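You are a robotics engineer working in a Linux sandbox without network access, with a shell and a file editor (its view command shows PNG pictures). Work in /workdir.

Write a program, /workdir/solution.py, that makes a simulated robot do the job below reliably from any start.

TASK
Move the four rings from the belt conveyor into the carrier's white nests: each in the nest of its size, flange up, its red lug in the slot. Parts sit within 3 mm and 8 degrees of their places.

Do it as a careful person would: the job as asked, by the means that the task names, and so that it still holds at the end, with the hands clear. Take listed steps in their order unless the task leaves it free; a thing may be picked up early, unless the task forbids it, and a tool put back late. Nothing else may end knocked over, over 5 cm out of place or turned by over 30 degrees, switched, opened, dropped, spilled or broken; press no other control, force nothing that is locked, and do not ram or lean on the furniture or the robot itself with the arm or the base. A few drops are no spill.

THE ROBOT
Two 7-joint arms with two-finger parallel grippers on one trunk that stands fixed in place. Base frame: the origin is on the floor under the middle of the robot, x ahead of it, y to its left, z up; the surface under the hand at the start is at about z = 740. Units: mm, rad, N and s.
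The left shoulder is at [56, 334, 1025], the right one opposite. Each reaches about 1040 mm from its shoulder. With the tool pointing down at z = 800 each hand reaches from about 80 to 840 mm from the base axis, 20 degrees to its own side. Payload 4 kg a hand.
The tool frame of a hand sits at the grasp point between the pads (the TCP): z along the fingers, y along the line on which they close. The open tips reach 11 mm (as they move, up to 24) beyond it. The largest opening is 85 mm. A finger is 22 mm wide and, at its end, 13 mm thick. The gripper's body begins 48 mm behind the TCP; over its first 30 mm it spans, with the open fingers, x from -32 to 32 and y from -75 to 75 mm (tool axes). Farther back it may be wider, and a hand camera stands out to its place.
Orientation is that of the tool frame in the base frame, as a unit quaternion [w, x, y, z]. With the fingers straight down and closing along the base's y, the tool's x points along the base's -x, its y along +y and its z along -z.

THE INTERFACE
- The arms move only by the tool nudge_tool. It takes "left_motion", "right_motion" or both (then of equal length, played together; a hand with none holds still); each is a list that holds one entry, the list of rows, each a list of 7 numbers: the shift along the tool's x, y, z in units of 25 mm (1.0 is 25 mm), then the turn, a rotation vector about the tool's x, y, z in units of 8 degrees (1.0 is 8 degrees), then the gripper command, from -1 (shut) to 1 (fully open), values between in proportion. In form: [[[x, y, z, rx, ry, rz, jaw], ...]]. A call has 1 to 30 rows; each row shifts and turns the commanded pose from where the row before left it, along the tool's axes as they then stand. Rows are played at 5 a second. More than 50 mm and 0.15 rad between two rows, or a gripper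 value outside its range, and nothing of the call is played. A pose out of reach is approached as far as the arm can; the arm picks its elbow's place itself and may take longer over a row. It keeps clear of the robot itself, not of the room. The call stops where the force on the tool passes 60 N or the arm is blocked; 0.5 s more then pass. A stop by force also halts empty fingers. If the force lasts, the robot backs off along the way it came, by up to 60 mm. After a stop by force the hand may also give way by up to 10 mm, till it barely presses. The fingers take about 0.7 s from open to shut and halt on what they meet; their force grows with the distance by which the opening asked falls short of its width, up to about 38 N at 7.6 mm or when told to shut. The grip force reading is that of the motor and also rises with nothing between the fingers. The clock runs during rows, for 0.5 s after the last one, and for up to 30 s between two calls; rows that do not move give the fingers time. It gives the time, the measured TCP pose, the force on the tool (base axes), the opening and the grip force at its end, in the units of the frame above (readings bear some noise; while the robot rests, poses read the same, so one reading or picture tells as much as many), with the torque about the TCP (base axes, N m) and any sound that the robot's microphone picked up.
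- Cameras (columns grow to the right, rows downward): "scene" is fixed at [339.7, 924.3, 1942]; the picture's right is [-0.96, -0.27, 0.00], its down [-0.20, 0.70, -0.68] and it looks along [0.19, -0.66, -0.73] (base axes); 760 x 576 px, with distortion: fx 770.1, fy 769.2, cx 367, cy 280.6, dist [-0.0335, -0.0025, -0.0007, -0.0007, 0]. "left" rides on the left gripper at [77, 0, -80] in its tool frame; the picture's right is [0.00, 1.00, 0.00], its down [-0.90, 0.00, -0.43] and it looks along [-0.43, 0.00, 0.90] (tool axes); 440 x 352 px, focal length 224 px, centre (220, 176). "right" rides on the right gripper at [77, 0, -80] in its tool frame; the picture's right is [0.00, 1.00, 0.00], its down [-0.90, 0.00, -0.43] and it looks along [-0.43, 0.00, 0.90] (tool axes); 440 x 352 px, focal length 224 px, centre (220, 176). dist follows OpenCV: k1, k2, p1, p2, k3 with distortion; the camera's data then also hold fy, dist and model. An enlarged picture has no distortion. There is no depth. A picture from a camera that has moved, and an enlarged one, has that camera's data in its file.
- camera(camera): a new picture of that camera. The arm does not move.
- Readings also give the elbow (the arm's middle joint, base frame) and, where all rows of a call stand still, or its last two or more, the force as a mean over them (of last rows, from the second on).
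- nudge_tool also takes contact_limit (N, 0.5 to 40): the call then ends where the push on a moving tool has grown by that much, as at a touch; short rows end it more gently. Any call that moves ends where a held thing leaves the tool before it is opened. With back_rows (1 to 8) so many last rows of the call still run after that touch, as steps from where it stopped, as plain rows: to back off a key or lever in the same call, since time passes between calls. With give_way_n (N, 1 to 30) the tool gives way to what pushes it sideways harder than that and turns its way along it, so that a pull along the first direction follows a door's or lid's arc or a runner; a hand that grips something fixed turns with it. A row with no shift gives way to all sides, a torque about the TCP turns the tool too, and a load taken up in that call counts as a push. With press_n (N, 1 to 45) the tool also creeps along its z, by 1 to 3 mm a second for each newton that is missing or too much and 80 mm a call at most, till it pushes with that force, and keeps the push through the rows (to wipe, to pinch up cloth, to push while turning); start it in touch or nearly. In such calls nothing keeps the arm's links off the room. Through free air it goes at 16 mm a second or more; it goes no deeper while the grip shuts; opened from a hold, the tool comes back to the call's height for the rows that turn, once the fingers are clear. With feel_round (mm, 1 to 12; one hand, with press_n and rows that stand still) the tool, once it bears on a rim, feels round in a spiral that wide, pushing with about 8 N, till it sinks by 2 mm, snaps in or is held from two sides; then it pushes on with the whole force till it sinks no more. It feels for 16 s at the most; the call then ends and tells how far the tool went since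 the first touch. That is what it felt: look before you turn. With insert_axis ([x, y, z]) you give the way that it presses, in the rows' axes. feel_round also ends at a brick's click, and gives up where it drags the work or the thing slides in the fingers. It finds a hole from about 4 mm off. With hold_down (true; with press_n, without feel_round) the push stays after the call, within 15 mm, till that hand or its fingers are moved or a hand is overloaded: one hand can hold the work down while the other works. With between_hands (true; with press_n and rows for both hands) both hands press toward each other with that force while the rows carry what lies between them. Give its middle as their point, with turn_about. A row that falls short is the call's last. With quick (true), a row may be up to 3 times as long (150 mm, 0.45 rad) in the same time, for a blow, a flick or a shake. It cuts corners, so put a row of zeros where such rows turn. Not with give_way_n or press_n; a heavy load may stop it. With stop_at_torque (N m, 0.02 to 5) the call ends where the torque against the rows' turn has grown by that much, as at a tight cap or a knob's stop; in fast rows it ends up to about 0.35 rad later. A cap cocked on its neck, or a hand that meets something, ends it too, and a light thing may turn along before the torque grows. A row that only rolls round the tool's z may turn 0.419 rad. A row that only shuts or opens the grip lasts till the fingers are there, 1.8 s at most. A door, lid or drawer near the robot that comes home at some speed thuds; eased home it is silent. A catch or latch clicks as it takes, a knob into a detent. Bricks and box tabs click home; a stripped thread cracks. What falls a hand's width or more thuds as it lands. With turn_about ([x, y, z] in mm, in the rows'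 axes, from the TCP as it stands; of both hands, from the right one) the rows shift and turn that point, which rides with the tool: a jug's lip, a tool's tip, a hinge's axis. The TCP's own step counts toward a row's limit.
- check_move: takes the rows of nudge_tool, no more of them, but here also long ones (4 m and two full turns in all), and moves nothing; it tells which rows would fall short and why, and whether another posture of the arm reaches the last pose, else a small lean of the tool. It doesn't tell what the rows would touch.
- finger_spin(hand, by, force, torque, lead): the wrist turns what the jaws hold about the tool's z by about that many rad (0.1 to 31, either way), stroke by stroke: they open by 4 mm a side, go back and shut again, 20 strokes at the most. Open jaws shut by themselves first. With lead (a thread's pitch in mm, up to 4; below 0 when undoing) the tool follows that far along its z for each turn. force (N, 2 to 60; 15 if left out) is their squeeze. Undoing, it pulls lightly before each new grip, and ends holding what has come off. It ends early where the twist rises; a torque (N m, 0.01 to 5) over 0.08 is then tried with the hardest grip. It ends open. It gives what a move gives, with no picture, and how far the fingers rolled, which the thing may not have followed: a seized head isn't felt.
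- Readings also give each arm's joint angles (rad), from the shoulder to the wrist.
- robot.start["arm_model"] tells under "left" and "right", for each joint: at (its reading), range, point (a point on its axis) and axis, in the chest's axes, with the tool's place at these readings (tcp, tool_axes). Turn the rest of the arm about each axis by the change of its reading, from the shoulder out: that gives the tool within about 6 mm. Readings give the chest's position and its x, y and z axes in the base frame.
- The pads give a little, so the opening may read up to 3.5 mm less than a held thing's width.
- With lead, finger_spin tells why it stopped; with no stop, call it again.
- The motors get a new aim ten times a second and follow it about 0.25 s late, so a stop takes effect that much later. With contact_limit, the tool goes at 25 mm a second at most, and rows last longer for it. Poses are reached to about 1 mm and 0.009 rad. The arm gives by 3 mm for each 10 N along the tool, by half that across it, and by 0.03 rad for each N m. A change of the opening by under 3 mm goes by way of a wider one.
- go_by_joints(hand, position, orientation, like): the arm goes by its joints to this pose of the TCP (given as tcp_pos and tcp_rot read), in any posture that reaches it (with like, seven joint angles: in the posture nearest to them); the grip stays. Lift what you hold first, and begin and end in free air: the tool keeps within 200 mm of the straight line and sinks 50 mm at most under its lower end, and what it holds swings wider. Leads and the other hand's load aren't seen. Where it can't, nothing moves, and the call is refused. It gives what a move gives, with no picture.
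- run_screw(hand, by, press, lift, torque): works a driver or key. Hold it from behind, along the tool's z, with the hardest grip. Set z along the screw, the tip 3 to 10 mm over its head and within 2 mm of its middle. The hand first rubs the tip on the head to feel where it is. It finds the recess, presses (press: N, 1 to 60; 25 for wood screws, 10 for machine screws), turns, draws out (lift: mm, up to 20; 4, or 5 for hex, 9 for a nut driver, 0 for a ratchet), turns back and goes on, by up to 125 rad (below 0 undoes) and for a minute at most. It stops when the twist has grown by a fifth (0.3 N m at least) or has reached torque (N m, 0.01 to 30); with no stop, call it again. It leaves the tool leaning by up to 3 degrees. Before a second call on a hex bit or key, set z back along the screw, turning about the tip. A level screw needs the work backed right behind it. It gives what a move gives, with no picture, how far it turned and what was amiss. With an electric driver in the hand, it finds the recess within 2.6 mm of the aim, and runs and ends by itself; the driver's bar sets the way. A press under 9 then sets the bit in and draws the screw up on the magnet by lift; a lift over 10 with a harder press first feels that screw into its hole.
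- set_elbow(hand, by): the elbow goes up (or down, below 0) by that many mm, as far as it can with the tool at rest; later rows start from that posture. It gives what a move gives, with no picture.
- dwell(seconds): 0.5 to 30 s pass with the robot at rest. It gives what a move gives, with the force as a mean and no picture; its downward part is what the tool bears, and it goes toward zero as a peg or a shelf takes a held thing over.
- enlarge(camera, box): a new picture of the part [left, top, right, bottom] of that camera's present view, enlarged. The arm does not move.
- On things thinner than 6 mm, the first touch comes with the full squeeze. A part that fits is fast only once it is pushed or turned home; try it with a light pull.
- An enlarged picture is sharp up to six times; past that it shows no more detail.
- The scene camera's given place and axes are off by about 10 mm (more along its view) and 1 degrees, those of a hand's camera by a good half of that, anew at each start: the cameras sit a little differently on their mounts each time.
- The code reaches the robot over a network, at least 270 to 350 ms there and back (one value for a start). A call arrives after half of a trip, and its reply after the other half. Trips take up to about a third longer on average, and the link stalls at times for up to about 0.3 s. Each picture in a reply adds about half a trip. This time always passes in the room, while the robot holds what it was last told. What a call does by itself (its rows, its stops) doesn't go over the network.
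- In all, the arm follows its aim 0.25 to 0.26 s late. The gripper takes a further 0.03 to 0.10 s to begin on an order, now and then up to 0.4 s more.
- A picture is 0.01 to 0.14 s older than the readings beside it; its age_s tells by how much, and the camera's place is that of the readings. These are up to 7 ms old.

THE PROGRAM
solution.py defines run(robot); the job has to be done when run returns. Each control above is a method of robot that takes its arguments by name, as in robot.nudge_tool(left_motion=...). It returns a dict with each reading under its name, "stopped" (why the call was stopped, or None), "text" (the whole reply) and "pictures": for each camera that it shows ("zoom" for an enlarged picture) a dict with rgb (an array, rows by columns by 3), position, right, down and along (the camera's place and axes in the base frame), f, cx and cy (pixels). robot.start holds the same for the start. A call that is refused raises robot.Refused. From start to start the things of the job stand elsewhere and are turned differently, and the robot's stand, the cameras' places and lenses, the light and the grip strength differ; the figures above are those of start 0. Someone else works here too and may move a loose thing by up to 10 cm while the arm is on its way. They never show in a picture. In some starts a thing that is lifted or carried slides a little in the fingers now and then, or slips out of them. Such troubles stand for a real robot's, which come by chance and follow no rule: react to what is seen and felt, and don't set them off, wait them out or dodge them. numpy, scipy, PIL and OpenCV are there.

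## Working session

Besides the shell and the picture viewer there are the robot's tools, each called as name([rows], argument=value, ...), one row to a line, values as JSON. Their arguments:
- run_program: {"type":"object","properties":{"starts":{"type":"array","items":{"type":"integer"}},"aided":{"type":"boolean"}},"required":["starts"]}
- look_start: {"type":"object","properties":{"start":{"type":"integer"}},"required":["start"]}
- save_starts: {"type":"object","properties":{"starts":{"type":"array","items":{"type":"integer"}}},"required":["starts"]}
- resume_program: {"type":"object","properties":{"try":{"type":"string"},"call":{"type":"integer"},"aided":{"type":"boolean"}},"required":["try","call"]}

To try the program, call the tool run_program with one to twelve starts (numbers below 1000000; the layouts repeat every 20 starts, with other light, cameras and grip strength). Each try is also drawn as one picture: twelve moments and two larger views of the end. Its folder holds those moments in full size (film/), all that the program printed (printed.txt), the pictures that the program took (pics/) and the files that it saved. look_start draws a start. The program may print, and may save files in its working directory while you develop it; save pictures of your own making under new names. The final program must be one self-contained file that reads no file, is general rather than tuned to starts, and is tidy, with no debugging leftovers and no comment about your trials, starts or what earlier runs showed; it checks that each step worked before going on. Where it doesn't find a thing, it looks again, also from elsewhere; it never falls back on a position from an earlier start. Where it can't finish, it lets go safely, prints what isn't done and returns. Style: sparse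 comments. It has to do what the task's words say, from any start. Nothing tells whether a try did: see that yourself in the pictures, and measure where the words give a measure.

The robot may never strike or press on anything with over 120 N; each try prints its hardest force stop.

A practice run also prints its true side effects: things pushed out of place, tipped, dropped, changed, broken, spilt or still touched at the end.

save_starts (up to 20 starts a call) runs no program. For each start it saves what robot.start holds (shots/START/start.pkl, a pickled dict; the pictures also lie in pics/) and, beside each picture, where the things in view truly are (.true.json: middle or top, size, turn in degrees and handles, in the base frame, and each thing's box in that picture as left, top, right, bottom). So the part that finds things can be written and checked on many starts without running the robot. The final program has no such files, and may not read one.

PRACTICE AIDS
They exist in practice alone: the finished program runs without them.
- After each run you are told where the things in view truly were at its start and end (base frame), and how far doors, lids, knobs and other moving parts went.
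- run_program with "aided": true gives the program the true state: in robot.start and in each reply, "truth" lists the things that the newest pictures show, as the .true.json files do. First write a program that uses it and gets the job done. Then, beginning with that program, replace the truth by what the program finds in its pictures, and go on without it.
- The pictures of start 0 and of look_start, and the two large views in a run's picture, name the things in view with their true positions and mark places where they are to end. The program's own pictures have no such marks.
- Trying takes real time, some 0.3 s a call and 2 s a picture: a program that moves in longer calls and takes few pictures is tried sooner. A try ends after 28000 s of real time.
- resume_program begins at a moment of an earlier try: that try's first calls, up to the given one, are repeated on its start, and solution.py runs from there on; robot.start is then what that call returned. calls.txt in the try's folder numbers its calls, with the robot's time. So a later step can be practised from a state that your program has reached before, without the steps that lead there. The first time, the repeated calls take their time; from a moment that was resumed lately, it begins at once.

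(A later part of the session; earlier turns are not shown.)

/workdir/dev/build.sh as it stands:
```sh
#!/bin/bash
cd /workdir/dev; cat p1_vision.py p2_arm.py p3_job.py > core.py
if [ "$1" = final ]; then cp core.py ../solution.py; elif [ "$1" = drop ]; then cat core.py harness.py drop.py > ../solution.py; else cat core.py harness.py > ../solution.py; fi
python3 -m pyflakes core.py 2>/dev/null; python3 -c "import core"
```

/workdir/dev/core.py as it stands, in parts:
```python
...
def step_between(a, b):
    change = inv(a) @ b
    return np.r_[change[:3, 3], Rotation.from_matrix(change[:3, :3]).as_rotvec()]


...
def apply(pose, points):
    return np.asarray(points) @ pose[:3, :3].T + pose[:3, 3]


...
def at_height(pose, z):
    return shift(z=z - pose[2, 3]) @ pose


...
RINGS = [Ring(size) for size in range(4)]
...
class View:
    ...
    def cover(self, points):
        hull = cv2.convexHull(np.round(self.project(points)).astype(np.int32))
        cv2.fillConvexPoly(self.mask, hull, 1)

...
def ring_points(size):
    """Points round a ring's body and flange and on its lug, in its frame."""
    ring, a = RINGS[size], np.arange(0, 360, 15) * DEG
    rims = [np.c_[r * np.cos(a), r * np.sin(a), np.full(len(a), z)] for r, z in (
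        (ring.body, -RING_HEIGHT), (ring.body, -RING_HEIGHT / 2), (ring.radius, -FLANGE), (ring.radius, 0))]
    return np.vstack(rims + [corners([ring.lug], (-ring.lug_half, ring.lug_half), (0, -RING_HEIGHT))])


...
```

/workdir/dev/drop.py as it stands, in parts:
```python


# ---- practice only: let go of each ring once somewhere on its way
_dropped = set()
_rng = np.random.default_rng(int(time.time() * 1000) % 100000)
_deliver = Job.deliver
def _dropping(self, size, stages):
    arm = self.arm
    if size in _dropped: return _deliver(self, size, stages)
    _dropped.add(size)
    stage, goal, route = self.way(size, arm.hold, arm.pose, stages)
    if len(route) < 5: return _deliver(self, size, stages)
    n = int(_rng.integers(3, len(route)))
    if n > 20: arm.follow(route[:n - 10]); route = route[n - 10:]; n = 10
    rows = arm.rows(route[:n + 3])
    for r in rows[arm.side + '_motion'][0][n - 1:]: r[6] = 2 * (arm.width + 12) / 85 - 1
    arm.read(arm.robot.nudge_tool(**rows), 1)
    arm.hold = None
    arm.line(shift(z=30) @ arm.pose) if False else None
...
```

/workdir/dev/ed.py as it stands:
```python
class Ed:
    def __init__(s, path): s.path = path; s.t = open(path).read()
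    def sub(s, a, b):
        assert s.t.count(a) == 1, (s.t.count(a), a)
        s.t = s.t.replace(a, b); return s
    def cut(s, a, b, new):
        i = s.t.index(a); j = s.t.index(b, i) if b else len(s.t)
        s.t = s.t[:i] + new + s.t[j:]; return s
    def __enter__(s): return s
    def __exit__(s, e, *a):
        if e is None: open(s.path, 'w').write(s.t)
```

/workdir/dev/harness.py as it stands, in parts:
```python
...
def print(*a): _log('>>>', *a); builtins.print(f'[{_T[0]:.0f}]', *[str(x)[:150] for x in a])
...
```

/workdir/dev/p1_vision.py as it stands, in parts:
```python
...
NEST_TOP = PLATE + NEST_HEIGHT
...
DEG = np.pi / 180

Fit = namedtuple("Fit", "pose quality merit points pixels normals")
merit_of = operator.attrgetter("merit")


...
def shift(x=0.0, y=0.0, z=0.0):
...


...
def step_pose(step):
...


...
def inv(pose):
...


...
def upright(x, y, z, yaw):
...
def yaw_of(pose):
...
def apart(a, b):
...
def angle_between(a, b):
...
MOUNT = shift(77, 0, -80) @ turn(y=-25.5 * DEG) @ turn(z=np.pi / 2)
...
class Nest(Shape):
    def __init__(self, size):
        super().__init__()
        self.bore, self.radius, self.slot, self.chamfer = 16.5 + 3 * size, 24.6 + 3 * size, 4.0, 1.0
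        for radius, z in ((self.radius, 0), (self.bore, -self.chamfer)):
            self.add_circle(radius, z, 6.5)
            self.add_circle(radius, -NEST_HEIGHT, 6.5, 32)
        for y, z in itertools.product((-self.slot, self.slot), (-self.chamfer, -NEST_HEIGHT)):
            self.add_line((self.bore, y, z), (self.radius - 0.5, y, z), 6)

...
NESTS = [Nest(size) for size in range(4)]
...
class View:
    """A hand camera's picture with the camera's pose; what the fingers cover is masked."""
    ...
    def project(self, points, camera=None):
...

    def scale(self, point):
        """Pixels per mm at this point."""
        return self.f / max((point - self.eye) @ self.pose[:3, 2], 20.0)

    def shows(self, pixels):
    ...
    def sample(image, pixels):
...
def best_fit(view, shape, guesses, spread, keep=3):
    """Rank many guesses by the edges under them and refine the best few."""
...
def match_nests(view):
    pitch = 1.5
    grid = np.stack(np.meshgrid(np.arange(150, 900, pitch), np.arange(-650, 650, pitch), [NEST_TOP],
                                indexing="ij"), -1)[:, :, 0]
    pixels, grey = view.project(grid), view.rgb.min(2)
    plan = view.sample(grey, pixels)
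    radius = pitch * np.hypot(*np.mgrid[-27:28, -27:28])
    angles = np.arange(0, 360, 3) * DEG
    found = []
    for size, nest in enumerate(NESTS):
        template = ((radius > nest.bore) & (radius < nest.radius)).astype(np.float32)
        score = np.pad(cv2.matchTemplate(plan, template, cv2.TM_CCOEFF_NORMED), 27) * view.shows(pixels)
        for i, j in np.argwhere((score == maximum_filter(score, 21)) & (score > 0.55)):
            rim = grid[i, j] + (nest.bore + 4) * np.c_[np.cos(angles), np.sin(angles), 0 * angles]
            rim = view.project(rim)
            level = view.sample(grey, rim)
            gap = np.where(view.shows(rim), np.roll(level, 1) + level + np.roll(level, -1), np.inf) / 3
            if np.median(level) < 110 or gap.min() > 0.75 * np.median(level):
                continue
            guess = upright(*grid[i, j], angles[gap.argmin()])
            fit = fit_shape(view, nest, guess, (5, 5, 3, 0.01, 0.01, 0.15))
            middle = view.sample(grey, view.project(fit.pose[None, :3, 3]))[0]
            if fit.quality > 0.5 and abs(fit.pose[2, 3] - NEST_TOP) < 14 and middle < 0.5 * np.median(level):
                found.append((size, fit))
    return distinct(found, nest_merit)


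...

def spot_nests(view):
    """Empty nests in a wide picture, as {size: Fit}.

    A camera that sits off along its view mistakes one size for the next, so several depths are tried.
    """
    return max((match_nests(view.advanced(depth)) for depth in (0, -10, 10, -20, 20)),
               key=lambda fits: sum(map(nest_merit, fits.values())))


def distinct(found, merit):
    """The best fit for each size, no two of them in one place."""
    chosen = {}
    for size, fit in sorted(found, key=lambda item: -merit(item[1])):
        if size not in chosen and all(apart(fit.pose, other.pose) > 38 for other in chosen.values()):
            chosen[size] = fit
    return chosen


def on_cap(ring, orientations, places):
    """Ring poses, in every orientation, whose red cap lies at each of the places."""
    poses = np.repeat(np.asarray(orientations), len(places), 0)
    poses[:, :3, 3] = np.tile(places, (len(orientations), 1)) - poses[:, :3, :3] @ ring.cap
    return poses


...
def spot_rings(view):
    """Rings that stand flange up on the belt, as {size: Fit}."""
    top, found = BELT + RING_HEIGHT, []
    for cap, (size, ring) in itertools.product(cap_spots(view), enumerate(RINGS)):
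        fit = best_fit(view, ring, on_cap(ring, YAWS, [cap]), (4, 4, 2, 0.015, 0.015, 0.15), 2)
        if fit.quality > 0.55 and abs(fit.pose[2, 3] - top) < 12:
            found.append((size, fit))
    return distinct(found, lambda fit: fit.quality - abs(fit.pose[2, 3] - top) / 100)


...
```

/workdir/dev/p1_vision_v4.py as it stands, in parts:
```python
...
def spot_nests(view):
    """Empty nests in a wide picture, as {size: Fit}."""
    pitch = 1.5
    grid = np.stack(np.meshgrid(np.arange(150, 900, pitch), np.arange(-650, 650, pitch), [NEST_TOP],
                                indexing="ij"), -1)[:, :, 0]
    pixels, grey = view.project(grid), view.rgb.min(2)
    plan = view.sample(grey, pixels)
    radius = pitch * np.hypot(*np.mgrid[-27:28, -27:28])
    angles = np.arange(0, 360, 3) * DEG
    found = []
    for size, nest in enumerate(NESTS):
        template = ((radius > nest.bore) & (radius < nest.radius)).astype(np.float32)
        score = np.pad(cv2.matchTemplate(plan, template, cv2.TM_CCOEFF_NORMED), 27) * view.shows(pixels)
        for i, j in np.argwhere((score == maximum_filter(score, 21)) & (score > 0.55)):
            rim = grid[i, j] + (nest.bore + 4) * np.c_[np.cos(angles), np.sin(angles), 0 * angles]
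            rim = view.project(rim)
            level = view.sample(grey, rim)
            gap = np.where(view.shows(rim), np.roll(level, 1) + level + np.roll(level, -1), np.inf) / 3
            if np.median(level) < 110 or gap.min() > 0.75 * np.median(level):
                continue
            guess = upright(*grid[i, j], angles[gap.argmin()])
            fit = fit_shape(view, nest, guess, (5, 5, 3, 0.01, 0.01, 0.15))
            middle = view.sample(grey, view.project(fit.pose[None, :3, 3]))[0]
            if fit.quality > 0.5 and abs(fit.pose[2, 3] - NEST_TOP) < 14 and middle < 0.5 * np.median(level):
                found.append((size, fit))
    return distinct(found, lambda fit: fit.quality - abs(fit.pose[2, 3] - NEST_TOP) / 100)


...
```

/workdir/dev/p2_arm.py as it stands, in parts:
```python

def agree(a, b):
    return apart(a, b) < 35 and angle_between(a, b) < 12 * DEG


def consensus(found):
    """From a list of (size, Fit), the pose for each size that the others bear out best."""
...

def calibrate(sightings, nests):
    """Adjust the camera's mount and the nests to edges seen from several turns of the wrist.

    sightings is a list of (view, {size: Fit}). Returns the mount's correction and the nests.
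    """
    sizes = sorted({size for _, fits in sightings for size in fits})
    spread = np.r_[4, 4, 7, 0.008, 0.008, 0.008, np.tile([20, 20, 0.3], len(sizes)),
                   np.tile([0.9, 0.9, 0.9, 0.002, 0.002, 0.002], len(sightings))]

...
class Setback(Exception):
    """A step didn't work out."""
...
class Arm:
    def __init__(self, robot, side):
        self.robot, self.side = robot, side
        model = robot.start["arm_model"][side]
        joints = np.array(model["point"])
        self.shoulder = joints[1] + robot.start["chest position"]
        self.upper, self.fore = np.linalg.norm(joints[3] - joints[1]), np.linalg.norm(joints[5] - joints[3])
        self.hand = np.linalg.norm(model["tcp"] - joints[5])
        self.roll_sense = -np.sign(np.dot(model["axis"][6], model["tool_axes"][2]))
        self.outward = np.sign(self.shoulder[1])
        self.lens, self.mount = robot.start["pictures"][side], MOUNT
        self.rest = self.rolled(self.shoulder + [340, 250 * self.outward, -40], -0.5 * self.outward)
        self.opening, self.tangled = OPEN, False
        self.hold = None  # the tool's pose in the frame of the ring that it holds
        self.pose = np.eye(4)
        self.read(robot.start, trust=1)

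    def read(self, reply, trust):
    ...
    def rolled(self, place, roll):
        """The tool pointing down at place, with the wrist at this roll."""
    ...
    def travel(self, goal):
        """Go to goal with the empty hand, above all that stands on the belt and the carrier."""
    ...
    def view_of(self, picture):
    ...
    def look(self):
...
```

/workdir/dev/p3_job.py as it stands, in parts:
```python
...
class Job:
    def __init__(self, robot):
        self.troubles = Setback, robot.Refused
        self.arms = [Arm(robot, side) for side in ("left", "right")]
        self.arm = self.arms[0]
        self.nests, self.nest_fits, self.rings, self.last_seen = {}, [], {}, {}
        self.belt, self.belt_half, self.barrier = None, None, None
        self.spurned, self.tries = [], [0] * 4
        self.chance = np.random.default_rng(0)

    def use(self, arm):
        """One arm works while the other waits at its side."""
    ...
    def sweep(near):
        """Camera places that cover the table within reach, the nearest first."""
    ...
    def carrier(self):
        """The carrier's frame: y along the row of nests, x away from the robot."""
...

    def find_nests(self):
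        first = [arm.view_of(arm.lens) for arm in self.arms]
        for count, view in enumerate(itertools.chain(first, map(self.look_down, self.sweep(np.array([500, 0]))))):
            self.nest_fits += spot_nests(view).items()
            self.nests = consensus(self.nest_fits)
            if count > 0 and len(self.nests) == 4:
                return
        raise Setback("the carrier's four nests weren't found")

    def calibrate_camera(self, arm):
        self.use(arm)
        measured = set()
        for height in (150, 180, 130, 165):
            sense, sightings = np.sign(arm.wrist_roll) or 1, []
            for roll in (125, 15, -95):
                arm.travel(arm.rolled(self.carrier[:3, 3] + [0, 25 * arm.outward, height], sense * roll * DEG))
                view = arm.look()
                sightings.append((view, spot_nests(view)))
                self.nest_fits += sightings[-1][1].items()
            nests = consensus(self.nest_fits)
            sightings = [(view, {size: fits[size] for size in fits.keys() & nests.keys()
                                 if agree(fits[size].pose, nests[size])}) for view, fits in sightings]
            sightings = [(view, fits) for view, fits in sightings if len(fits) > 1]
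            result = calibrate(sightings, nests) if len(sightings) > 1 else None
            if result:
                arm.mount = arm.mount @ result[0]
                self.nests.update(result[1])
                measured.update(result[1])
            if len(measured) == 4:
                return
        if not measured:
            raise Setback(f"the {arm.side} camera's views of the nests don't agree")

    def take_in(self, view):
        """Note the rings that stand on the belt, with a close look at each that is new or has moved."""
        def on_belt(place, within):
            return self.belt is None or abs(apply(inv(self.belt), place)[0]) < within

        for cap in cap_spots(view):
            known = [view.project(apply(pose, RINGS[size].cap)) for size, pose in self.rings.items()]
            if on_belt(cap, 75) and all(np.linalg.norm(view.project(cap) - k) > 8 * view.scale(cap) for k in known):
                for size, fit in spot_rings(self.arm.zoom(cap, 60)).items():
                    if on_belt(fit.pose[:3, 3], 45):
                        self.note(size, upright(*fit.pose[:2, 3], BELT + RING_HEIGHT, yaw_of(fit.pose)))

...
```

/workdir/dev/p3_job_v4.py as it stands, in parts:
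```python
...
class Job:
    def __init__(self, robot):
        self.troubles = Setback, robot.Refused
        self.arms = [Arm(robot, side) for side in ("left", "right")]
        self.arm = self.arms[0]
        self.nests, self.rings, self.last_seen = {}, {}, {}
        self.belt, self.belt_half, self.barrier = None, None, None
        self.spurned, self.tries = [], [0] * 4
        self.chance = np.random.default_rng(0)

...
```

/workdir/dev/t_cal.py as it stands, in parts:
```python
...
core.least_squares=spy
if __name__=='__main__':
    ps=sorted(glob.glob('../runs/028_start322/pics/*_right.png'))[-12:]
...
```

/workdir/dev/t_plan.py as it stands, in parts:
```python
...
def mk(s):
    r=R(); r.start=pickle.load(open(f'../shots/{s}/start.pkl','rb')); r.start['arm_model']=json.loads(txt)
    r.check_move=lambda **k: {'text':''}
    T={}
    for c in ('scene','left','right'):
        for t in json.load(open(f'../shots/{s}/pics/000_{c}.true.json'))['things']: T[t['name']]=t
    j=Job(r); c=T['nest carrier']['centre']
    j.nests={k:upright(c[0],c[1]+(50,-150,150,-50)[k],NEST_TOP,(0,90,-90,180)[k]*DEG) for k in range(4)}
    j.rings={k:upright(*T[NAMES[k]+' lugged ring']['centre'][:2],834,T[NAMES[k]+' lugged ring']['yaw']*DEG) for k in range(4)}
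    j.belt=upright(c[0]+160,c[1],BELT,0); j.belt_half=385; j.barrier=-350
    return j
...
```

View /tmp/chk.png

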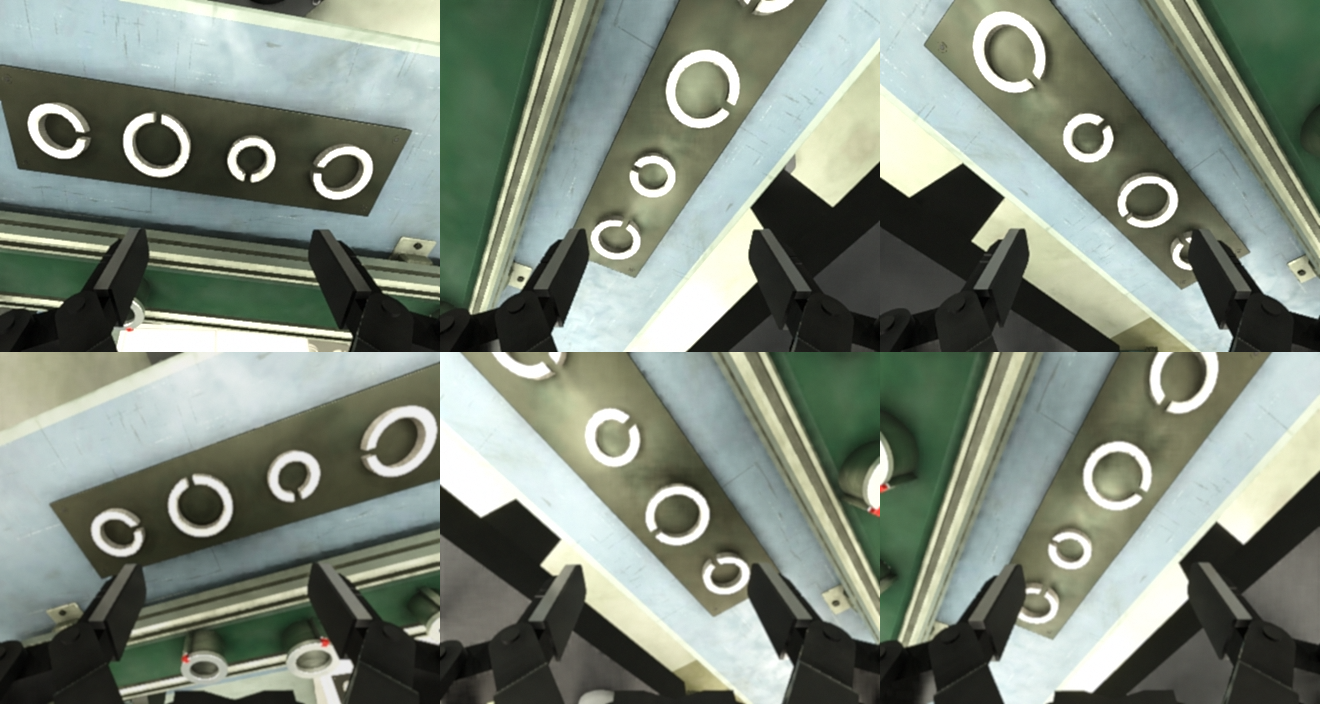

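```bash
cd /workdir/dev; cp p1_vision_v4.py p1_vision.py; python3 - <<'E'
from ed import Ed
with Ed('p1_vision.py') as e:
    e.sub('''        for radius, z in ((self.radius, 0), (self.bore, -self.chamfer)):''','''        self.midway = (self.bore + self.radius) / 2
        for radius, z in ((self.radius, 0), (self.bore, -self.chamfer)):''')
    e.sub('''Fit = namedtuple("Fit", "pose quality merit points pixels normals")
''','''Fit = namedtuple("Fit", "pose quality merit points pixels normals")
Glimpse = namedtuple("Glimpse", "pose quality midway")
''')
    e.sub('''    """Empty nests in a wide picture, as {size: Fit}."""
''','''    """Glimpses of empty nests in a wide picture. Each looks a size off if the camera sits off along its view."""
''')
    e.sub('''    for size, nest in enumerate(NESTS):
        template''','''    for nest in map(Nest, range(-1, 5)):
        template''')
    e.sub("rim = grid[i, j] + (nest.bore + 4) * np.c_","rim = grid[i, j] + nest.midway * np.c_")
    s=open('p1_vision.py').read()
    a=s.index("                found.append((size, fit))\n    return distinct(found, lambda fit: fit.quality - abs(fit.pose[2, 3] - NEST_TOP)")
    b=s.index("def on_cap(")
    e.sub(s[a:b],'''                scale = (view.eye[2] - NEST_TOP) / (view.eye[2] - fit.pose[2, 3])
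                found.append(Glimpse(view.farther(fit.pose, scale), fit.quality, scale * nest.midway))
    return found


def agree(a, b):
    return apart(a, b) < 35 and angle_between(a, b) < 12 * DEG


def rank_nests(glimpses):
    """The poses of the (at most four) nests that are best borne out, numbered by how large they look."""
    groups = []
    while glimpses and len(groups) < 4:
        groups.append(max(([g for g in glimpses if agree(g.pose, seed.pose)] for seed in glimpses),
                          key=lambda group: sum(g.quality for g in group)))
        glimpses = [g for g in glimpses if all(apart(g.pose, other.pose) > 35 for other in groups[-1])]
    groups.sort(key=lambda group: np.median([g.midway for g in group]))
    means = [np.mean([g.pose for g in group], 0) for group in groups]
    return {size: upright(*mean[:3, 3], yaw_of(mean)) for size, mean in enumerate(means)}


def fit_nests(view, glimpses, nests):
    """{size: Fit} for those of the numbered nests that were glimpsed in this view."""
    fits = {}
    for size, pose in nests.items():
        guesses = [view.farther(g.pose, NESTS[size].midway / g.midway) for g in glimpses if agree(g.pose, pose)]
        if guesses:
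            fits[size] = best_fit(view, NESTS[size], guesses, (5, 5, 3, 0.01, 0.01, 0.15))
    return {size: fit for size, fit in fits.items() if fit.quality > 0.4}


''')
    e.sub('''    def scale(self, point):''','''    def farther(self, pose, factor):
        return shift(*(factor - 1) * (pose[:3, 3] - self.eye)) @ pose

    def scale(self, point):''')
    e.sub('''    return distinct(found, lambda fit: fit.quality - abs(fit.pose[2, 3] - top) / 100)
''','''    chosen = {}
    for size, fit in sorted(found, key=lambda item: abs(item[1].pose[2, 3] - top) / 100 - item[1].quality):
        if size not in chosen and all(apart(fit.pose, other.pose) > 25 for other in chosen.values()):
            chosen[size] = fit
    return chosen
''')
s=open('p2_arm.py').read()
with Ed('p2_arm.py') as e:
    e.sub(s[s.index('def agree('):s.index('def calibrate(')],'')
s=open('p3_job.py').read()
with Ed('p3_job.py') as e:
    e.sub('self.nests, self.nest_fits, self.rings','self.nests, self.glimpses, self.rings')
    e.sub('''            self.nest_fits += spot_nests(view).items()
            self.nests = consensus(self.nest_fits)
            if count > 0 and len(self.nests) == 4:''','''            self.glimpses += spot_nests(view)
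            self.nests = rank_nests(self.glimpses)
            if count > 0 and len(self.nests) == 4 and in_a_row(self.nests):''')
    e.sub(s[s.index("                self.nest_fits += sightings[-1][1].items()"):s.index("            sightings = [(view, fits) for view, fits in sightings if len(fits) > 1]")],'''                self.glimpses += sightings[-1][1]
            nests = rank_nests(self.glimpses)
            sightings = [(view, fit_nests(view, glimpses, nests)) for view, glimpses in sightings]
''')
with Ed('p1_vision.py') as e:
    e.sub('''def fit_nests(''','''def in_a_row(nests):
    places = np.array([pose[:2, 3] for pose in nests.values()])
    return np.linalg.svd(places - places.mean(0))[1][1] < 30


def fit_nests(''')
E
cat > t_cal2.py <<'E'
import sys, json, glob, re, numpy as np, pickle
import core
from core import *
from PIL import Image
np.set_printoptions(precision=1,suppress=True,linewidth=200)
CAR={}
for s in range(20):
    for c in ('scene','left','right'):
        for t in json.load(open(f'../shots/{s}/pics/000_{c}.true.json'))['things']:
            if t['name']=='nest carrier': CAR[s]=t['centre']
def truth(s):
    c=CAR[s%20]; return {k:upright(c[0],c[1]+(50,-150,150,-50)[k],NEST_TOP,(0,90,-90,180)[k]*DEG) for k in range(4)}
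def load(path,err=np.eye(4)):
    d=json.load(open(path.replace('.png','.json'))); d['rgb']=np.array(Image.open(path).convert('RGB'))
    cam=shift(*d['position']); cam[:3,:3]=Rotation.from_matrix(np.array([d['right'],d['down'],d['along']]).T).as_matrix()
    return View(d,cam@inv(MOUNT),MOUNT@err,85)
def calpics(run,side):
    out=[]
    for p in sorted(glob.glob(f'{run}/pics/*_{side}.png'))[1:22]:
        d=json.load(open(p.replace('.png','.json')))
        if abs(d['along'][2]+0.903)<0.015 and abs(d['position'][2]-982)<7: out.append(p)
    return out[:3]
ls=core.least_squares; last={}
def spy(f,x):
    r=ls(f,x); last['rms']=round(float(np.sqrt(np.mean(r.fun**2))),2); last['max']=round(float(abs(r.x).max()),1); return r
core.least_squares=spy
def cal(views,pool):
    S=[(v,spot_nests(v)) for v in views]
    pool+=[g for _,G in S for g in G]
    nests=rank_nests(pool)
    S=[(v,fit_nests(v,G,nests)) for v,G in S]
    S=[(v,f) for v,f in S if len(f)>1]
    return (calibrate(S,nests) if len(S)>1 else None),''.join(str(len(f)) for _,f in S)
def false(pool,T): return [(g.pose[:2,3].round().tolist(),round(float(g.quality),2)) for g in pool if not any(agree(g.pose,t) for t in T.values())]
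if __name__=='__main__':
    part=int(sys.argv[1]); rng=np.random.default_rng(part)
    for run in sorted(glob.glob('../runs/02[5-8]_*'))[part::2]:
        s=int(run.split('start')[1]); T=truth(s); errs={k:np.eye(4) for k in ('left','right')}; out=f'{s}'
        for stress in (0,1):
            pool=[g for side in errs for g in spot_nests(load(f'{run}/pics/000_{side}.png',errs[side]))]
            N=rank_nests(pool); out+=f' || first {len(N)}'+(' MISRANK' if len(N)==4 and not all(agree(N[k],T[k]) for k in N) else '')
            for side in errs:
                r,n=cal([load(p,errs[side]) for p in calpics(run,side)],pool)
                if r is None: out+=f' | {side} FAIL {n} {last}'; continue
                out+=f' | {n} {last["rms"]} e{max(apart(r[1][k],T[k]) for k in r[1]):.1f}'+('' if len(r[1])==4 else ' n3')
                total=step_pose(np.r_[rng.normal(0,5,2),rng.choice([-1,1])*rng.uniform(12,24),rng.normal(0,0.008,3)])
                errs[side]=r[0]@inv(total)
            if false(pool,T): out+=f' FALSE {len(false(pool,T))} {false(pool,T)[:2]}'
        print(out,flush=True)
E
./build.sh; export OMP_NUM_THREADS=1 OPENBLAS_NUM_THREADS=1; (python3 t_cal2.py 0 > /tmp/c0.txt 2>&1 & python3 t_cal2.py 1 > /tmp/c1.txt 2>&1; wait); cat /tmp/c0.txt /tmp/c1.txt | cut -c1-230
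```

```text
200 || first 4 | 433 0.3 e1.4 | 444 0.37 e1.2 || first 4 | 433 0.31 e1.6 | 223 0.38 e3.0 n3 FALSE 1 [([504.0, -243.0], 0.53)]
202 || first 2 | 423 0.6 e2.3 | 434 0.41 e1.4 FALSE 1 [([453.0, -251.0], 0.55)] || first 3 | 423 0.61 e2.2 | 443 0.43 e2.1
204 || first 4 | 434 0.42 e2.4 | 433 0.37 e1.1 FALSE 2 [([643.0, -148.0], 0.51), ([451.0, 142.0], 0.54)] || first 4 | 432 0.41 e4.2 | 433 0.38 e1.5 FALSE 1 [([655.0, -153.0], 0.51)]
206 || first 4 | 443 0.33 e1.5 | 433 0.36 e1.2 || first 4 | 434 0.34 e1.2 | 422 0.39 e1.4
208 || first 4 | 434 0.4 e1.8 | 423 0.31 e2.0 FALSE 2 [([554.0, -96.0], 0.7), ([554.0, 198.0], 0.67)] || first 4 | 23 0.41 e3.4 n3 | 433 0.33 e2.8 FALSE 1 [([551.0, 198.0], 0.57)]
210 || first 4 | 424 0.46 e2.3 | 432 0.54 e1.3 FALSE 1 [([501.0, 154.0], 0.64)] || first 4 | 424 0.48 e3.2 | 43 0.57 e1.5 FALSE 2 [([501.0, 150.0], 0.51), ([501.0, 151.0], 0.53)]
212 || first 4 | 42 0.36 e1.6 | 433 0.55 e1.3 || first 4 | 42 0.38 e3.0 | 423 0.57 e1.3 FALSE 1 [([449.0, -250.0], 0.53)]
214 || first 4 | 42 0.56 e2.1 | 433 0.42 e1.4 || first 4 | left FAIL  {'rms': 0.42, 'max': 0.6} | 432 0.44 e1.3
216 || first 4 | 423 0.38 e1.9 | 424 0.47 e1.1 FALSE 1 [([505.0, 91.0], 0.63)] || first 4 | 32 0.36 e0.4 n3 | 222 0.46 e3.3 n3
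218 || first 3 | 433 0.45 e1.4 | 423 0.52 e1.2 FALSE 1 [([401.0, -196.0], 0.58)] || first 2 | 432 0.48 e2.0 | 433 0.56 e3.6
220 || first 4 | 433 0.56 e1.5 | 444 0.5 e1.3 || first 4 | left FAIL  {'rms': 0.5, 'max': 1.9} | 443 0.52 e1.1
222 || first 4 | 423 0.32 e3.0 | 444 0.4 e1.3 || first 4 | 422 0.34 e2.3 | 423 0.42 e2.1
300 || first 4 | 422 0.58 e1.7 | 433 0.39 e2.6 || first 4 | left FAIL  {'rms': 0.39, 'max': 1.5} | 423 0.4 e3.1
302 || first 4 | 433 0.34 e1.3 | 443 0.53 e2.2 || first 3 | 433 0.34 e2.2 | 422 0.55 e2.4
304 || first 4 | 43 0.36 e2.0 | 432 0.53 e1.6 || first 4 | 42 0.38 e2.4 | 42 0.56 e0.9 FALSE 1 [([454.0, 146.0], 0.52)]
306 || first 4 | 434 0.52 e1.2 | 23 0.51 e1.1 || first 3 | 434 0.52 e3.2 | 432 0.55 e2.7 FALSE 1 [([461.0, 196.0], 0.6)]
308 || first 4 | 424 0.39 e0.4 | 434 0.59 e1.9 FALSE 1 [([545.0, 204.0], 0.65)] || first 3 | 422 0.4 e1.0 | right FAIL  {'rms': 0.4, 'max': 3.4} FALSE 1 [([561.0, 185.0], 0.58)]
310 || first 4 | 433 0.57 e1.4 | 322 0.52 e1.5 || first 2 | 423 0.58 e1.4 | right FAIL  {'rms': 0.58, 'max': 2.6}
312 || first 4 | 42 0.31 e1.5 | 433 0.42 e1.3 FALSE 1 [([454.0, -246.0], 0.51)] || first 4 | 42 0.31 e2.1 | 422 0.44 e2.3 FALSE 3 [([456.0, -54.0], 0.68), ([450.0, -237.0], 0.51)]
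314 || first 4 | 422 0.4 e2.0 | 433 0.38 e1.6 || first 4 | left FAIL  {'rms': 0.38, 'max': 1.0} | 433 0.4 e1.5
316 || first 4 | 433 0.41 e1.3 | right FAIL  {'rms': 0.41, 'max': 2.1} || first 3 | 333 0.4 e1.0 | right FAIL  {'rms': 0.4, 'max': 2.7}
318 || first 4 | 433 0.3 e1.0 | 434 0.33 e1.5 FALSE 1 [([618.0, -317.0], 0.5)] || first 4 | 332 0.3 e3.0 | 322 0.34 e1.7 FALSE 1 [([409.0, 76.0], 0.5)]
320 || first 4 | 423 0.45 e1.0 | 433 0.31 e0.8 FALSE 1 [([501.0, -249.0], 0.52)] || first 4 | 423 0.46 e1.1 | 423 0.33 e0.8
322 || first 4 | 433 0.45 e2.0 | right FAIL 2 {'rms': 0.45, 'max': 2.3} || first 2 | left FAIL 3 {'rms': 0.45, 'max': 2.3} | right FAIL 2 {'rms': 0.45, 'max': 2.3}
201 || first 4 | 433 0.34 e0.7 | 433 0.3 e0.8 || first 4 | 433 0.35 e0.8 | 433 0.3 e1.4
203 || first 4 | 433 0.33 e0.3 | 433 0.31 e0.8 FALSE 1 [([451.0, 99.0], 0.7)] || first 3 | left FAIL 422 {'rms': 1.5, 'max': 5.6} | right FAIL 332 {'rms': 2.02, 'max': 9.9} FALSE 1 [([457.0, 73.0], 0.59)]
205 || first 4 | 423 0.32 e1.4 | 443 0.4 e1.2 FALSE 1 [([449.0, 107.0], 0.63)] || first 4 | 222 0.33 e1.1 n3 | 434 0.42 e1.1
207 || first 4 | 422 0.3 e0.9 | 423 0.37 e2.0 FALSE 1 [([458.0, -193.0], 0.56)] || first 4 | 42 0.32 e1.9 | 23 0.37 e1.8
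209 || first 4 | 434 0.39 e0.4 | 433 0.47 e1.7 FALSE 1 [([595.0, 305.0], 0.52)] || first 4 | 434 0.4 e1.3 | 433 0.49 e1.3
211 || first 4 | 433 0.39 e0.5 | 434 0.56 e1.3 || first 4 | 332 0.41 e2.0 | 443 0.58 e2.0
213 || first 4 | 422 0.48 e1.5 | 433 0.5 e1.8 || first 4 | 422 0.49 e1.4 | 423 0.51 e1.4 FALSE 1 [([604.0, 179.0], 0.5)]
215 || first 4 MISRANK | 42 0.52 e4.8 | 33 0.56 e1.5 FALSE 1 [([583.0, -398.0], 0.53)] || first 3 | left FAIL 2 {'rms': 0.56, 'max': 1.1} | right FAIL 333 {'rms': 1.7, 'max': 2.9}
217 || first 4 | 343 0.41 e2.2 | 434 0.4 e1.3 || first 2 | 342 0.42 e2.4 | right FAIL 2 {'rms': 0.42, 'max': 2.1} FALSE 2 [([460.0, 152.0], 0.52), ([460.0, 152.0], 0.51)]
219 || first 4 | 423 0.56 e1.2 | 433 0.41 e1.9 FALSE 1 [([601.0, -233.0], 0.54)] || first 3 | 423 0.58 e1.1 | 432 0.44 e1.6 FALSE 2 [([415.0, 186.0], 0.5), ([403.0, -72.0], 0.59)]
221 || first 4 | 343 0.3 e1.3 | 433 0.44 e0.6 || first 4 | 343 0.31 e1.3 | 433 0.47 e1.6
223 || first 4 | 433 0.34 e0.4 | 442 0.52 e0.7 || first 4 | 433 0.34 e1.1 | 433 0.53 e0.9
301 || first 4 | 443 0.45 e1.2 | 433 0.37 e0.6 || first 4 | 343 0.47 e1.4 | 433 0.38 e1.6
303 || first 4 | 434 0.29 e1.3 | 443 0.39 e1.1 FALSE 1 [([447.0, 110.0], 0.66)] || first 4 | 432 0.29 e2.4 | 433 0.39 e2.1 FALSE 1 [([459.0, 81.0], 0.51)]
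305 || first 4 | 422 0.31 e0.9 | 434 0.48 e1.1 || first 3 | 32 0.32 e0.6 | 423 0.49 e2.6 FALSE 1 [([458.0, -179.0], 0.57)]
307 || first 4 | 433 0.48 e1.4 | 433 0.42 e0.6 FALSE 2 [([452.0, -201.0], 0.63), ([452.0, 99.0], 0.52)] || first 4 | left FAIL  {'rms': 0.42, 'max': 0.9} | 23 0.45 e1.9
309 || first 4 | 432 0.35 e1.0 | 423 0.46 e2.5 FALSE 1 [([602.0, 301.0], 0.51)] || first 4 | 433 0.35 e2.4 | 422 0.47 e3.8
311 || first 4 | 422 0.6 e1.4 | 443 0.47 e1.6 || first 3 | 433 0.61 e1.5 | 323 0.49 e1.3 FALSE 2 [([544.0, -243.0], 0.6), ([544.0, -243.0], 0.6)]
313 || first 4 | 433 0.34 e0.8 | 433 0.42 e1.3 || first 4 | 432 0.36 e1.1 | 22 0.76 e305.3 n3 FALSE 1 [([615.0, -150.0], 0.51)]
315 || first 4 | 433 0.47 e1.0 | 433 0.35 e0.9 FALSE 2 [([621.0, 106.0], 0.52), ([403.0, -198.0], 0.62)] || first 4 | 433 0.48 e1.0 | 422 0.37 e2.0
317 || first 4 | 423 0.32 e1.5 | 433 0.41 e0.4 || first 4 | 433 0.33 e2.1 | 332 0.42 e1.4
319 || first 4 | 434 0.41 e0.8 | 433 0.31 e1.4 || first 4 MISRANK | left FAIL 2 {'rms': 0.31, 'max': 1.3} | 43 0.34 e2.2 FALSE 1 [([600.0, -242.0], 0.53)]
321 || first 4 | 443 0.42 e1.4 | 433 0.49 e2.8 || first 3 | 343 0.43 e1.9 | right FAIL 2 {'rms': 0.43, 'max': 2.3}
323 || first 4 | 433 0.52 e1.5 | 433 0.43 e1.4 FALSE 1 [([452.0, 96.0], 0.52)] || first 4 | 433 0.54 e1.7 | 332 0.43 e1.5
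```

```bash
cd /workdir/dev; python3 - <<'E'
from ed import Ed
s=open('p1_vision.py').read()
with Ed('p1_vision.py') as e:
    e.sub(s[s.index('def spot_nests(view):'):s.index('def fit_nests(')],'''def fit_nest(view, nest, poses):
    return best_fit(view, nest, poses, (5, 5, 3, 0.01, 0.01, 0.15))


def spot_nests(view):
    """Glimpses of empty nests in a wide picture. A camera that sits off along its view sees them all a size off."""
    pitch = 1.5
    grid = np.stack(np.meshgrid(np.arange(150, 900, pitch), np.arange(-650, 650, pitch), [NEST_TOP],
                                indexing="ij"), -1)[:, :, 0]
    pixels, grey = view.project(grid), view.rgb.min(2)
    plan = view.sample(grey, pixels)
    radius = pitch * np.hypot(*np.mgrid[-27:28, -27:28])
    angles = np.arange(0, 360, 3) * DEG
    midways = np.arange(17, 35, 1.0)
    scores = np.array([cv2.matchTemplate(plan, (abs(radius - midway) < 4).astype(np.float32), cv2.TM_CCOEFF_NORMED)
                       for midway in midways])
    score, midways = np.pad(scores.max(0), 27) * view.shows(pixels), np.pad(midways[scores.argmax(0)], 27)
    found = []
    for i, j in np.argwhere((score == maximum_filter(score, 21)) & (score > 0.55)):
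        rim = view.project(grid[i, j] + midways[i, j] * np.c_[np.cos(angles), np.sin(angles), 0 * angles])
        level = view.sample(grey, rim)
        gap = np.where(view.shows(rim), np.roll(level, 1) + level + np.roll(level, -1), np.inf) / 3
        white, middle = np.median(level), plan[i, j]
        if white < 110 or gap.min() > 0.75 * white or middle > 0.65 * white:
            continue
        guess = upright(*grid[i, j], angles[gap.argmin()])
        for nest in NESTS:
            placed = view.farther(guess, nest.midway / midways[i, j])
            fit = fit_nest(view, nest, [placed]) if abs(placed[2, 3] - NEST_TOP) < 35 else None
            if fit and fit.quality > 0.5:
                scale = (view.eye[2] - NEST_TOP) / (view.eye[2] - fit.pose[2, 3])
                found.append(Glimpse(view.farther(fit.pose, scale), fit.quality, scale * nest.midway))
    return found


def agree(a, b):
    return apart(a, b) < 35 and angle_between(a, b) < 12 * DEG


def rank_nests(glimpses):
    """The four nests that are best borne out, numbered by how large they look; none unless they form a row."""
    groups = []
    while glimpses and len(groups) < 4:
        groups.append(max(([g for g in glimpses if agree(g.pose, seed.pose)] for seed in glimpses),
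                          key=lambda group: sum(g.quality for g in group)))
        glimpses = [g for g in glimpses if all(apart(g.pose, other.pose) > 35 for other in groups[-1])]
    groups.sort(key=lambda group: np.median([g.midway for g in group]))
    means = np.array([np.mean([g.pose for g in group], 0) for group in groups])
    if len(means) < 4 or np.linalg.svd((means - means.mean(0))[:, :2, 3])[1][1] > 30:
        return {}
    return {size: upright(*mean[:3, 3], yaw_of(mean)) for size, mean in enumerate(means)}


''')
    e.sub('best_fit(view, NESTS[size], guesses, (5, 5, 3, 0.01, 0.01, 0.15))','fit_nest(view, NESTS[size], guesses)')
with Ed('p3_job.py') as e:
    e.sub('if count > 0 and len(self.nests) == 4 and in_a_row(self.nests):','if count > 0 and self.nests:')
E
./build.sh; export OMP_NUM_THREADS=1 OPENBLAS_NUM_THREADS=1; time (python3 t_cal2.py 0 > /tmp/c0.txt 2>&1 & python3 t_cal2.py 1 > /tmp/c1.txt 2>&1; wait); cat /tmp/c0.txt /tmp/c1.txt | sed 's/\[([^|]*)\]//g' | cut -c1-170
```

```text
200 || first 4 | 433 0.3 e1.4 | 444 0.38 e1.2 || first 4 | 433 0.3 e1.6 | 433 0.39 e2.9
202 || first 0 | 433 0.61 e2.3 | 434 0.41 e1.4 FALSE 2  || first 4 | 433 0.62 e2.2 | right FAIL 423 {'rms': 1.34, 'max': 9.5}
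204 || first 4 | 434 0.42 e2.4 | 433 0.37 e1.1 FALSE 2  || first 4 | 433 0.42 e3.7 | 433 0.37 e2.1
206 || first 4 | 443 0.33 e1.5 | 433 0.36 e1.2 FALSE 2  || first 4 | 433 0.34 e1.2 | 433 0.37 e1.1 FALSE 1 
208 || first 4 | 444 0.4 e1.8 | 424 0.31 e2.1 FALSE 3  || first 4 | 434 0.4 e2.5 | 434 0.33 e2.2
210 || first 0 | 424 0.46 e2.3 | 434 0.57 e1.2 FALSE 2  || first 0 | 424 0.48 e1.3 | 433 0.57 e1.6 FALSE 2 
212 || first 4 | 433 0.37 e1.2 | 444 0.56 e1.2 || first 4 | 433 0.38 e1.0 | 433 0.57 e3.3 FALSE 1 
214 || first 4 | 433 0.55 e2.0 | 434 0.41 e1.4 || first 4 | 433 0.56 e1.8 | right FAIL 433 {'rms': 1.42, 'max': 10.9}
216 || first 4 | 434 0.39 e1.9 | 434 0.47 e1.1 || first 4 | 434 0.38 e2.9 | 434 0.46 e2.1
218 || first 0 | 433 0.46 e1.4 | 424 0.54 e1.0 FALSE 2  || first 0 | 433 0.47 e2.4 | right FAIL 433 {'rms': 2.0, 'max': 6.2} FALSE 2 
220 || first 4 | 433 0.56 e1.4 | 444 0.5 e1.3 || first 4 | 433 0.56 e3.2 | 434 0.51 e1.2
222 || first 4 | 433 0.31 e3.0 | 444 0.4 e1.3 || first 4 | 433 0.32 e7.2 | 434 0.41 e1.9 FALSE 2 
300 || first 4 | 433 0.57 e1.6 | 443 0.39 e2.5 || first 4 | 433 0.57 e2.5 | 333 0.4 e2.5 n3
302 || first 4 | 433 0.34 e1.3 | 444 0.54 e2.1 || first 4 | 433 0.34 e2.2 | right FAIL 324 {'rms': 1.85, 'max': 4.8}
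304 || first 4 | 434 0.37 e1.5 | 434 0.52 e1.7 || first 4 | 433 0.36 e1.6 | 433 0.51 e3.8 FALSE 2 
306 || first 0 | 434 0.52 e1.2 | 433 0.55 e2.2 || first 0 | 424 0.52 e1.5 | right FAIL 223 {'rms': 1.48, 'max': 6.8}
308 || first 4 | 424 0.4 e0.4 | 434 0.59 e1.9 FALSE 3  || first 4 | 434 0.4 e0.9 | 424 0.58 e1.7
310 || first 4 | 424 0.57 e1.3 | 433 0.54 e1.5 FALSE 5  || first 4 | 434 0.59 e2.9 | right FAIL 323 {'rms': 1.61, 'max': 6.8} FALSE 2 
312 || first 4 | 433 0.31 e1.8 | 434 0.42 e1.3 FALSE 1  || first 4 | 433 0.32 e1.8 | 434 0.42 e1.8
314 || first 4 | 433 0.41 e2.1 | 434 0.38 e1.6 || first 4 | 433 0.41 e2.7 | 424 0.4 e1.9
316 || first 4 | 433 0.41 e1.2 | 323 0.57 e2.3 || first 4 | 444 0.41 e1.1 | 323 0.56 e2.0
318 || first 4 | 433 0.3 e1.1 | 434 0.33 e1.6 || first 4 | 433 0.29 e0.6 | right FAIL 433 {'rms': 1.98, 'max': 9.0} FALSE 2 
320 || first 4 | 433 0.45 e1.0 | 433 0.32 e0.8 || first 4 | 433 0.46 e0.9 | 433 0.32 e2.0 FALSE 1 
322 || first 4 | 433 0.44 e2.0 | 443 0.5 e2.0 || first 4 | 433 0.45 e1.6 | 443 0.5 e1.4
201 || first 4 | 434 0.33 e0.7 | 433 0.3 e0.7 || first 4 | 434 0.35 e0.8 | 433 0.3 e1.4
203 || first 4 | 433 0.33 e0.3 | 433 0.32 e0.8 FALSE 3  || first 4 MISRANK | 433 0.35 e2.9 | right FAIL 432 {'rms': 3.04, 'max': 20.7} FALSE 2 
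205 || first 4 | 433 0.33 e1.4 | 443 0.4 e1.2 FALSE 2  || first 4 | 433 0.34 e1.4 | 443 0.41 e1.2 FALSE 2 
207 || first 4 | 433 0.31 e1.0 | 423 0.37 e2.0 FALSE 2  || first 4 | 433 0.31 e1.4 | right FAIL 433 {'rms': 2.19, 'max': 15.2}
209 || first 4 | 434 0.39 e0.4 | 433 0.47 e1.7 FALSE 1  || first 4 | 434 0.4 e1.4 | 433 0.48 e1.4
211 || first 4 | 433 0.39 e0.5 | 444 0.57 e1.2 || first 4 MISRANK | 433 0.41 e1.9 | right FAIL 444 {'rms': 2.22, 'max': 10.0}
213 || first 4 | 433 0.48 e1.3 | 433 0.51 e1.7 || first 4 MISRANK | 433 0.48 e1.9 | right FAIL 333 {'rms': 1.64, 'max': 1.9}
215 || first 4 | 423 0.55 e4.7 | 322 0.56 e2.0 || first 4 MISRANK | left FAIL 423 {'rms': 1.97, 'max': 6.0} | right FAIL 233 {'rms': 2.19, 'max': 12.1}
217 || first 4 | 343 0.41 e2.2 | 434 0.4 e1.3 FALSE 1  || first 4 MISRANK | 344 0.41 e4.1 | right FAIL 432 {'rms': 3.03, 'max': 20.7} FALSE 2 
219 || first 4 | 423 0.57 e1.2 | 433 0.42 e1.9 FALSE 3  || first 4 MISRANK | 434 0.58 e1.0 | right FAIL 433 {'rms': 2.88, 'max': 25.2}
221 || first 4 | 443 0.3 e1.3 | 433 0.45 e0.6 || first 4 MISRANK | 343 0.33 e1.1 | right FAIL 432 {'rms': 1.37, 'max': 9.6}
223 || first 4 | 433 0.34 e0.4 | 443 0.53 e0.7 FALSE 2  || first 4 | 433 0.34 e0.4 | 433 0.54 e1.8 FALSE 2 
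301 || first 4 | 443 0.45 e1.2 | 433 0.38 e0.7 || first 4 | 443 0.46 e1.7 | 433 0.38 e1.1
303 || first 4 | 434 0.42 e1.3 | 443 0.39 e1.1 FALSE 2  || first 4 | 433 0.44 e1.7 | 444 0.4 e1.7 FALSE 3 
305 || first 4 | 433 0.42 e0.8 | 424 0.49 e1.1 FALSE 1  || first 4 | 433 0.43 e1.5 | 424 0.5 e2.6 FALSE 2 
307 || first 4 | 433 0.48 e1.5 | 433 0.42 e0.6 FALSE 4  || first 4 | 433 0.49 e1.4 | right FAIL 433 {'rms': 2.22, 'max': 12.7} FALSE 4 
309 || first 4 | 433 0.35 e1.0 | 433 0.47 e2.5 || first 4 | 433 0.35 e0.7 | right FAIL 433 {'rms': 1.82, 'max': 17.1}
311 || first 4 | 434 0.61 e1.5 | 443 0.47 e1.6 || first 4 | 433 0.62 e3.1 | 433 0.48 e1.3 FALSE 2 
313 || first 4 | 423 0.34 e0.9 | 433 0.43 e1.3 FALSE 2  || first 4 | 433 0.35 e2.7 | 433 0.43 e1.3
315 || first 4 | 433 0.32 e1.0 | 433 0.35 e0.9 FALSE 2  || first 4 | 433 0.47 e1.0 | 433 0.35 e0.5 FALSE 2 
317 || first 4 | 424 0.32 e1.4 | 433 0.41 e0.4 FALSE 2  || first 4 | 434 0.33 e1.5 | 433 0.42 e1.9
319 || first 4 | 434 0.41 e0.8 | 433 0.31 e1.4 || first 4 | 433 0.41 e0.9 | 433 0.32 e1.2
321 || first 4 | 443 0.42 e1.3 | 433 0.48 e2.8 || first 4 | 443 0.42 e2.1 | 433 0.49 e2.6
323 || first 4 | 433 0.52 e1.6 | 433 0.43 e1.4 FALSE 2  || first 4 | 433 0.54 e1.3 | right FAIL 423 {'rms': 1.28, 'max': 9.4}
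real	3m35.248s
user	6m43.015s
sys	0m16.938s
```

```bash
cd /workdir/dev; python3 - <<'E'
from ed import Ed
s=open('p3_job.py').read()
with Ed('p3_job.py') as e:
    e.sub('self.nests, self.glimpses, self.rings, self.last_seen = {}, [], {}, {}','self.nests, self.rings, self.last_seen = {}, {}, {}')
    e.sub(s[s.index('    def find_nests(self):'):s.index('    def take_in(')],'''    def find_nests(self):
        first = [arm.view_of(arm.lens) for arm in self.arms]
        glimpses = []
        for count, view in enumerate(itertools.chain(first, map(self.look_down, self.sweep(np.array([500, 0]))))):
            glimpses += spot_nests(view)
            self.nests = rank_nests(glimpses)
            if count > 0 and self.nests:
                return
        raise Setback("the carrier's four nests weren't found")

    def calibrate_camera(self, arm):
        self.use(arm)
        looks = []
        for height in (150, 180, 130, 165):
            sense = np.sign(arm.wrist_roll) or 1
            for roll in (125, 15, -95):
                arm.travel(arm.rolled(self.carrier[:3, 3] + [0, 25 * arm.outward, height], sense * roll * DEG))
                view = arm.look()
                looks.append((view, spot_nests(view)))
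            nests = rank_nests([glimpse for _, glimpses in looks for glimpse in glimpses])
            sightings = [(view, fit_nests(view, glimpses, nests)) for view, glimpses in looks[-6:]]
            sightings = [(view, fits) for view, fits in sightings if len(fits) > 1]
            result = calibrate(sightings, nests) if len(sightings) > 1 else None
            if result and len(result[1]) == 4:
                arm.mount, self.nests = arm.mount @ result[0], result[1]
                return
        raise Setback(f"the {arm.side} camera's views of the nests don't agree")

''')
with Ed('t_cal2.py') as e:
    e.sub("calpics(run,side)],pool)","calpics(run,side)],[])")
E
./build.sh; export OMP_NUM_THREADS=1 OPENBLAS_NUM_THREADS=1; time (python3 t_cal2.py 0 > /tmp/c0.txt 2>&1 & python3 t_cal2.py 1 > /tmp/c1.txt 2>&1; wait); cat /tmp/c0.txt /tmp/c1.txt | sed 's/FALSE[^|]*//g' > /tmp/c.txt; wc -l /tmp/c.txt; grep -E "FAIL|n3|e([4-9]|[0-9][0-9])" /tmp/c.txt
```

```text
48 /tmp/c.txt
204 || first 4 | 434 0.42 e2.4 | 433 0.38 e1.1 || first 4 | 434 0.42 e4.2 | 433 0.38 e1.5
220 || first 4 | 433 0.56 e1.4 | 444 0.5 e1.3 || first 4 | 433 0.58 e1.5 | 444 0.51 e4.6
300 || first 4 | 433 0.57 e1.6 | 443 0.39 e2.5 || first 4 | 433 0.56 e2.6 | right FAIL  {'rms': 0.56, 'max': 2.7}
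308 || first 4 | 424 0.4 e0.4 | 434 0.59 e1.9 || first 4 | 434 0.41 e4.1 | 434 0.59 e3.1
215 || first 4 | 423 0.55 e4.7 | 322 0.56 e2.0 || first 0 | 422 0.56 e4.6 | 223 0.56 e2.0
219 || first 4 | 423 0.57 e1.2 | 433 0.42 e1.8 || first 4 | 423 0.58 e2.5 | 433 0.42 e4.6
real	3m46.352s
user	6m58.706s
sys	0m15.964s
```

```bash
cd /workdir/dev; cat > t_first.py <<'E'
from t_cal2 import *
import os
part=int(sys.argv[1]); n=ok=0
for d in sorted(glob.glob('../shots/*'))[part::2]:
    s=int(os.path.basename(d)); T=truth(s)
    N=rank_nests([g for side in ('left','right') for g in spot_nests(load(f'{d}/pics/000_{side}.png'))]); n+=1
    if N:
        ok+=1
        if not all(any(agree(p,t) for t in T.values()) for p in N.values()): print(s,'WRONG PLACE',[p[:2,3].round() for p in N.values()])
        elif not all(agree(N[k],T[k]) for k in N): print(s,'misrank')
print(n,'starts,',ok,'found at once')
E
export OMP_NUM_THREADS=1 OPENBLAS_NUM_THREADS=1; python3 t_first.py 0 & python3 t_first.py 1; wait
cat > meas.py <<'E'
"""meas.py RUN...: the small ring against its nest in the run's last close-up of it."""
from t_cal2 import *
for run in sys.argv[1:]:
    run='../runs/'+run; T=truth(int(run.split('start')[1]))[1]; size=1
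    for path in sorted(glob.glob(run+'/pics/*_zoom.png'),key=lambda p:int(p.split('/')[-1].split('_')[0]))[::-1]:
        v=load(path)
        if np.linalg.norm(v.project(T[:3,3]+[0,0,6])-np.array(v.mask.shape[::-1])/2)<110: break
    offs=[shift(x,y) for x in range(-15,16,3) for y in range(-15,16,3)]
    ring=max((best_fit(v,RINGS[size],[o@T@shift(z=23.5+dz) for o in offs],(5,5,5,.05,.05,.1),6) for dz in (-10,0,10)),key=merit_of)
    v.cover(apply(ring.pose,ring_points(size)*[1.04,1.04,1.0]))
    seat=at_height(T,ring.pose[2,3]-23.5)
    nest=best_fit(v,NESTS[size],[o@seat for o in offs],(5,5,5,.02,.02,.1),6)
    s=step_between(nest.pose@shift(z=23.5),ring.pose)
    print(path[8:],'ring q %.2f nest q %.2f'%(ring.quality,nest.quality),'offset mm',s[:3].round(1),'deg',(s[3:]/DEG).round(1))
E
python3 meas.py 028_start314 028_start316 028_start318; awk 'length>120' core.py; git diff --no-index final_v4.py core.py | grep '^[+-]' | cut -c1-130
```

```text
61 starts, 59 found at once
60 starts, 54 found at once
028_start314/pics/154_zoom.png ring q 0.84 nest q 0.49 offset mm [-0.9 -0.5 -1.3] deg [-0.1 -0.2  3.1]
028_start316/pics/168_zoom.png ring q 0.77 nest q 0.45 offset mm [-0.1  0.3 -0.7] deg [0.  0.  0.5]
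028_start318/pics/141_zoom.png ring q 0.84 nest q 0.49 offset mm [-0.8 -0.4 -0.8] deg [-0.2 -0.   0.5]bash: git: command not found
```

```bash
cd /workdir/dev && ./build.sh final && cp ../solution.py final_v5.py && diff final_v4.py final_v5.py | grep -c '^[<>]'
```

```text
118
```

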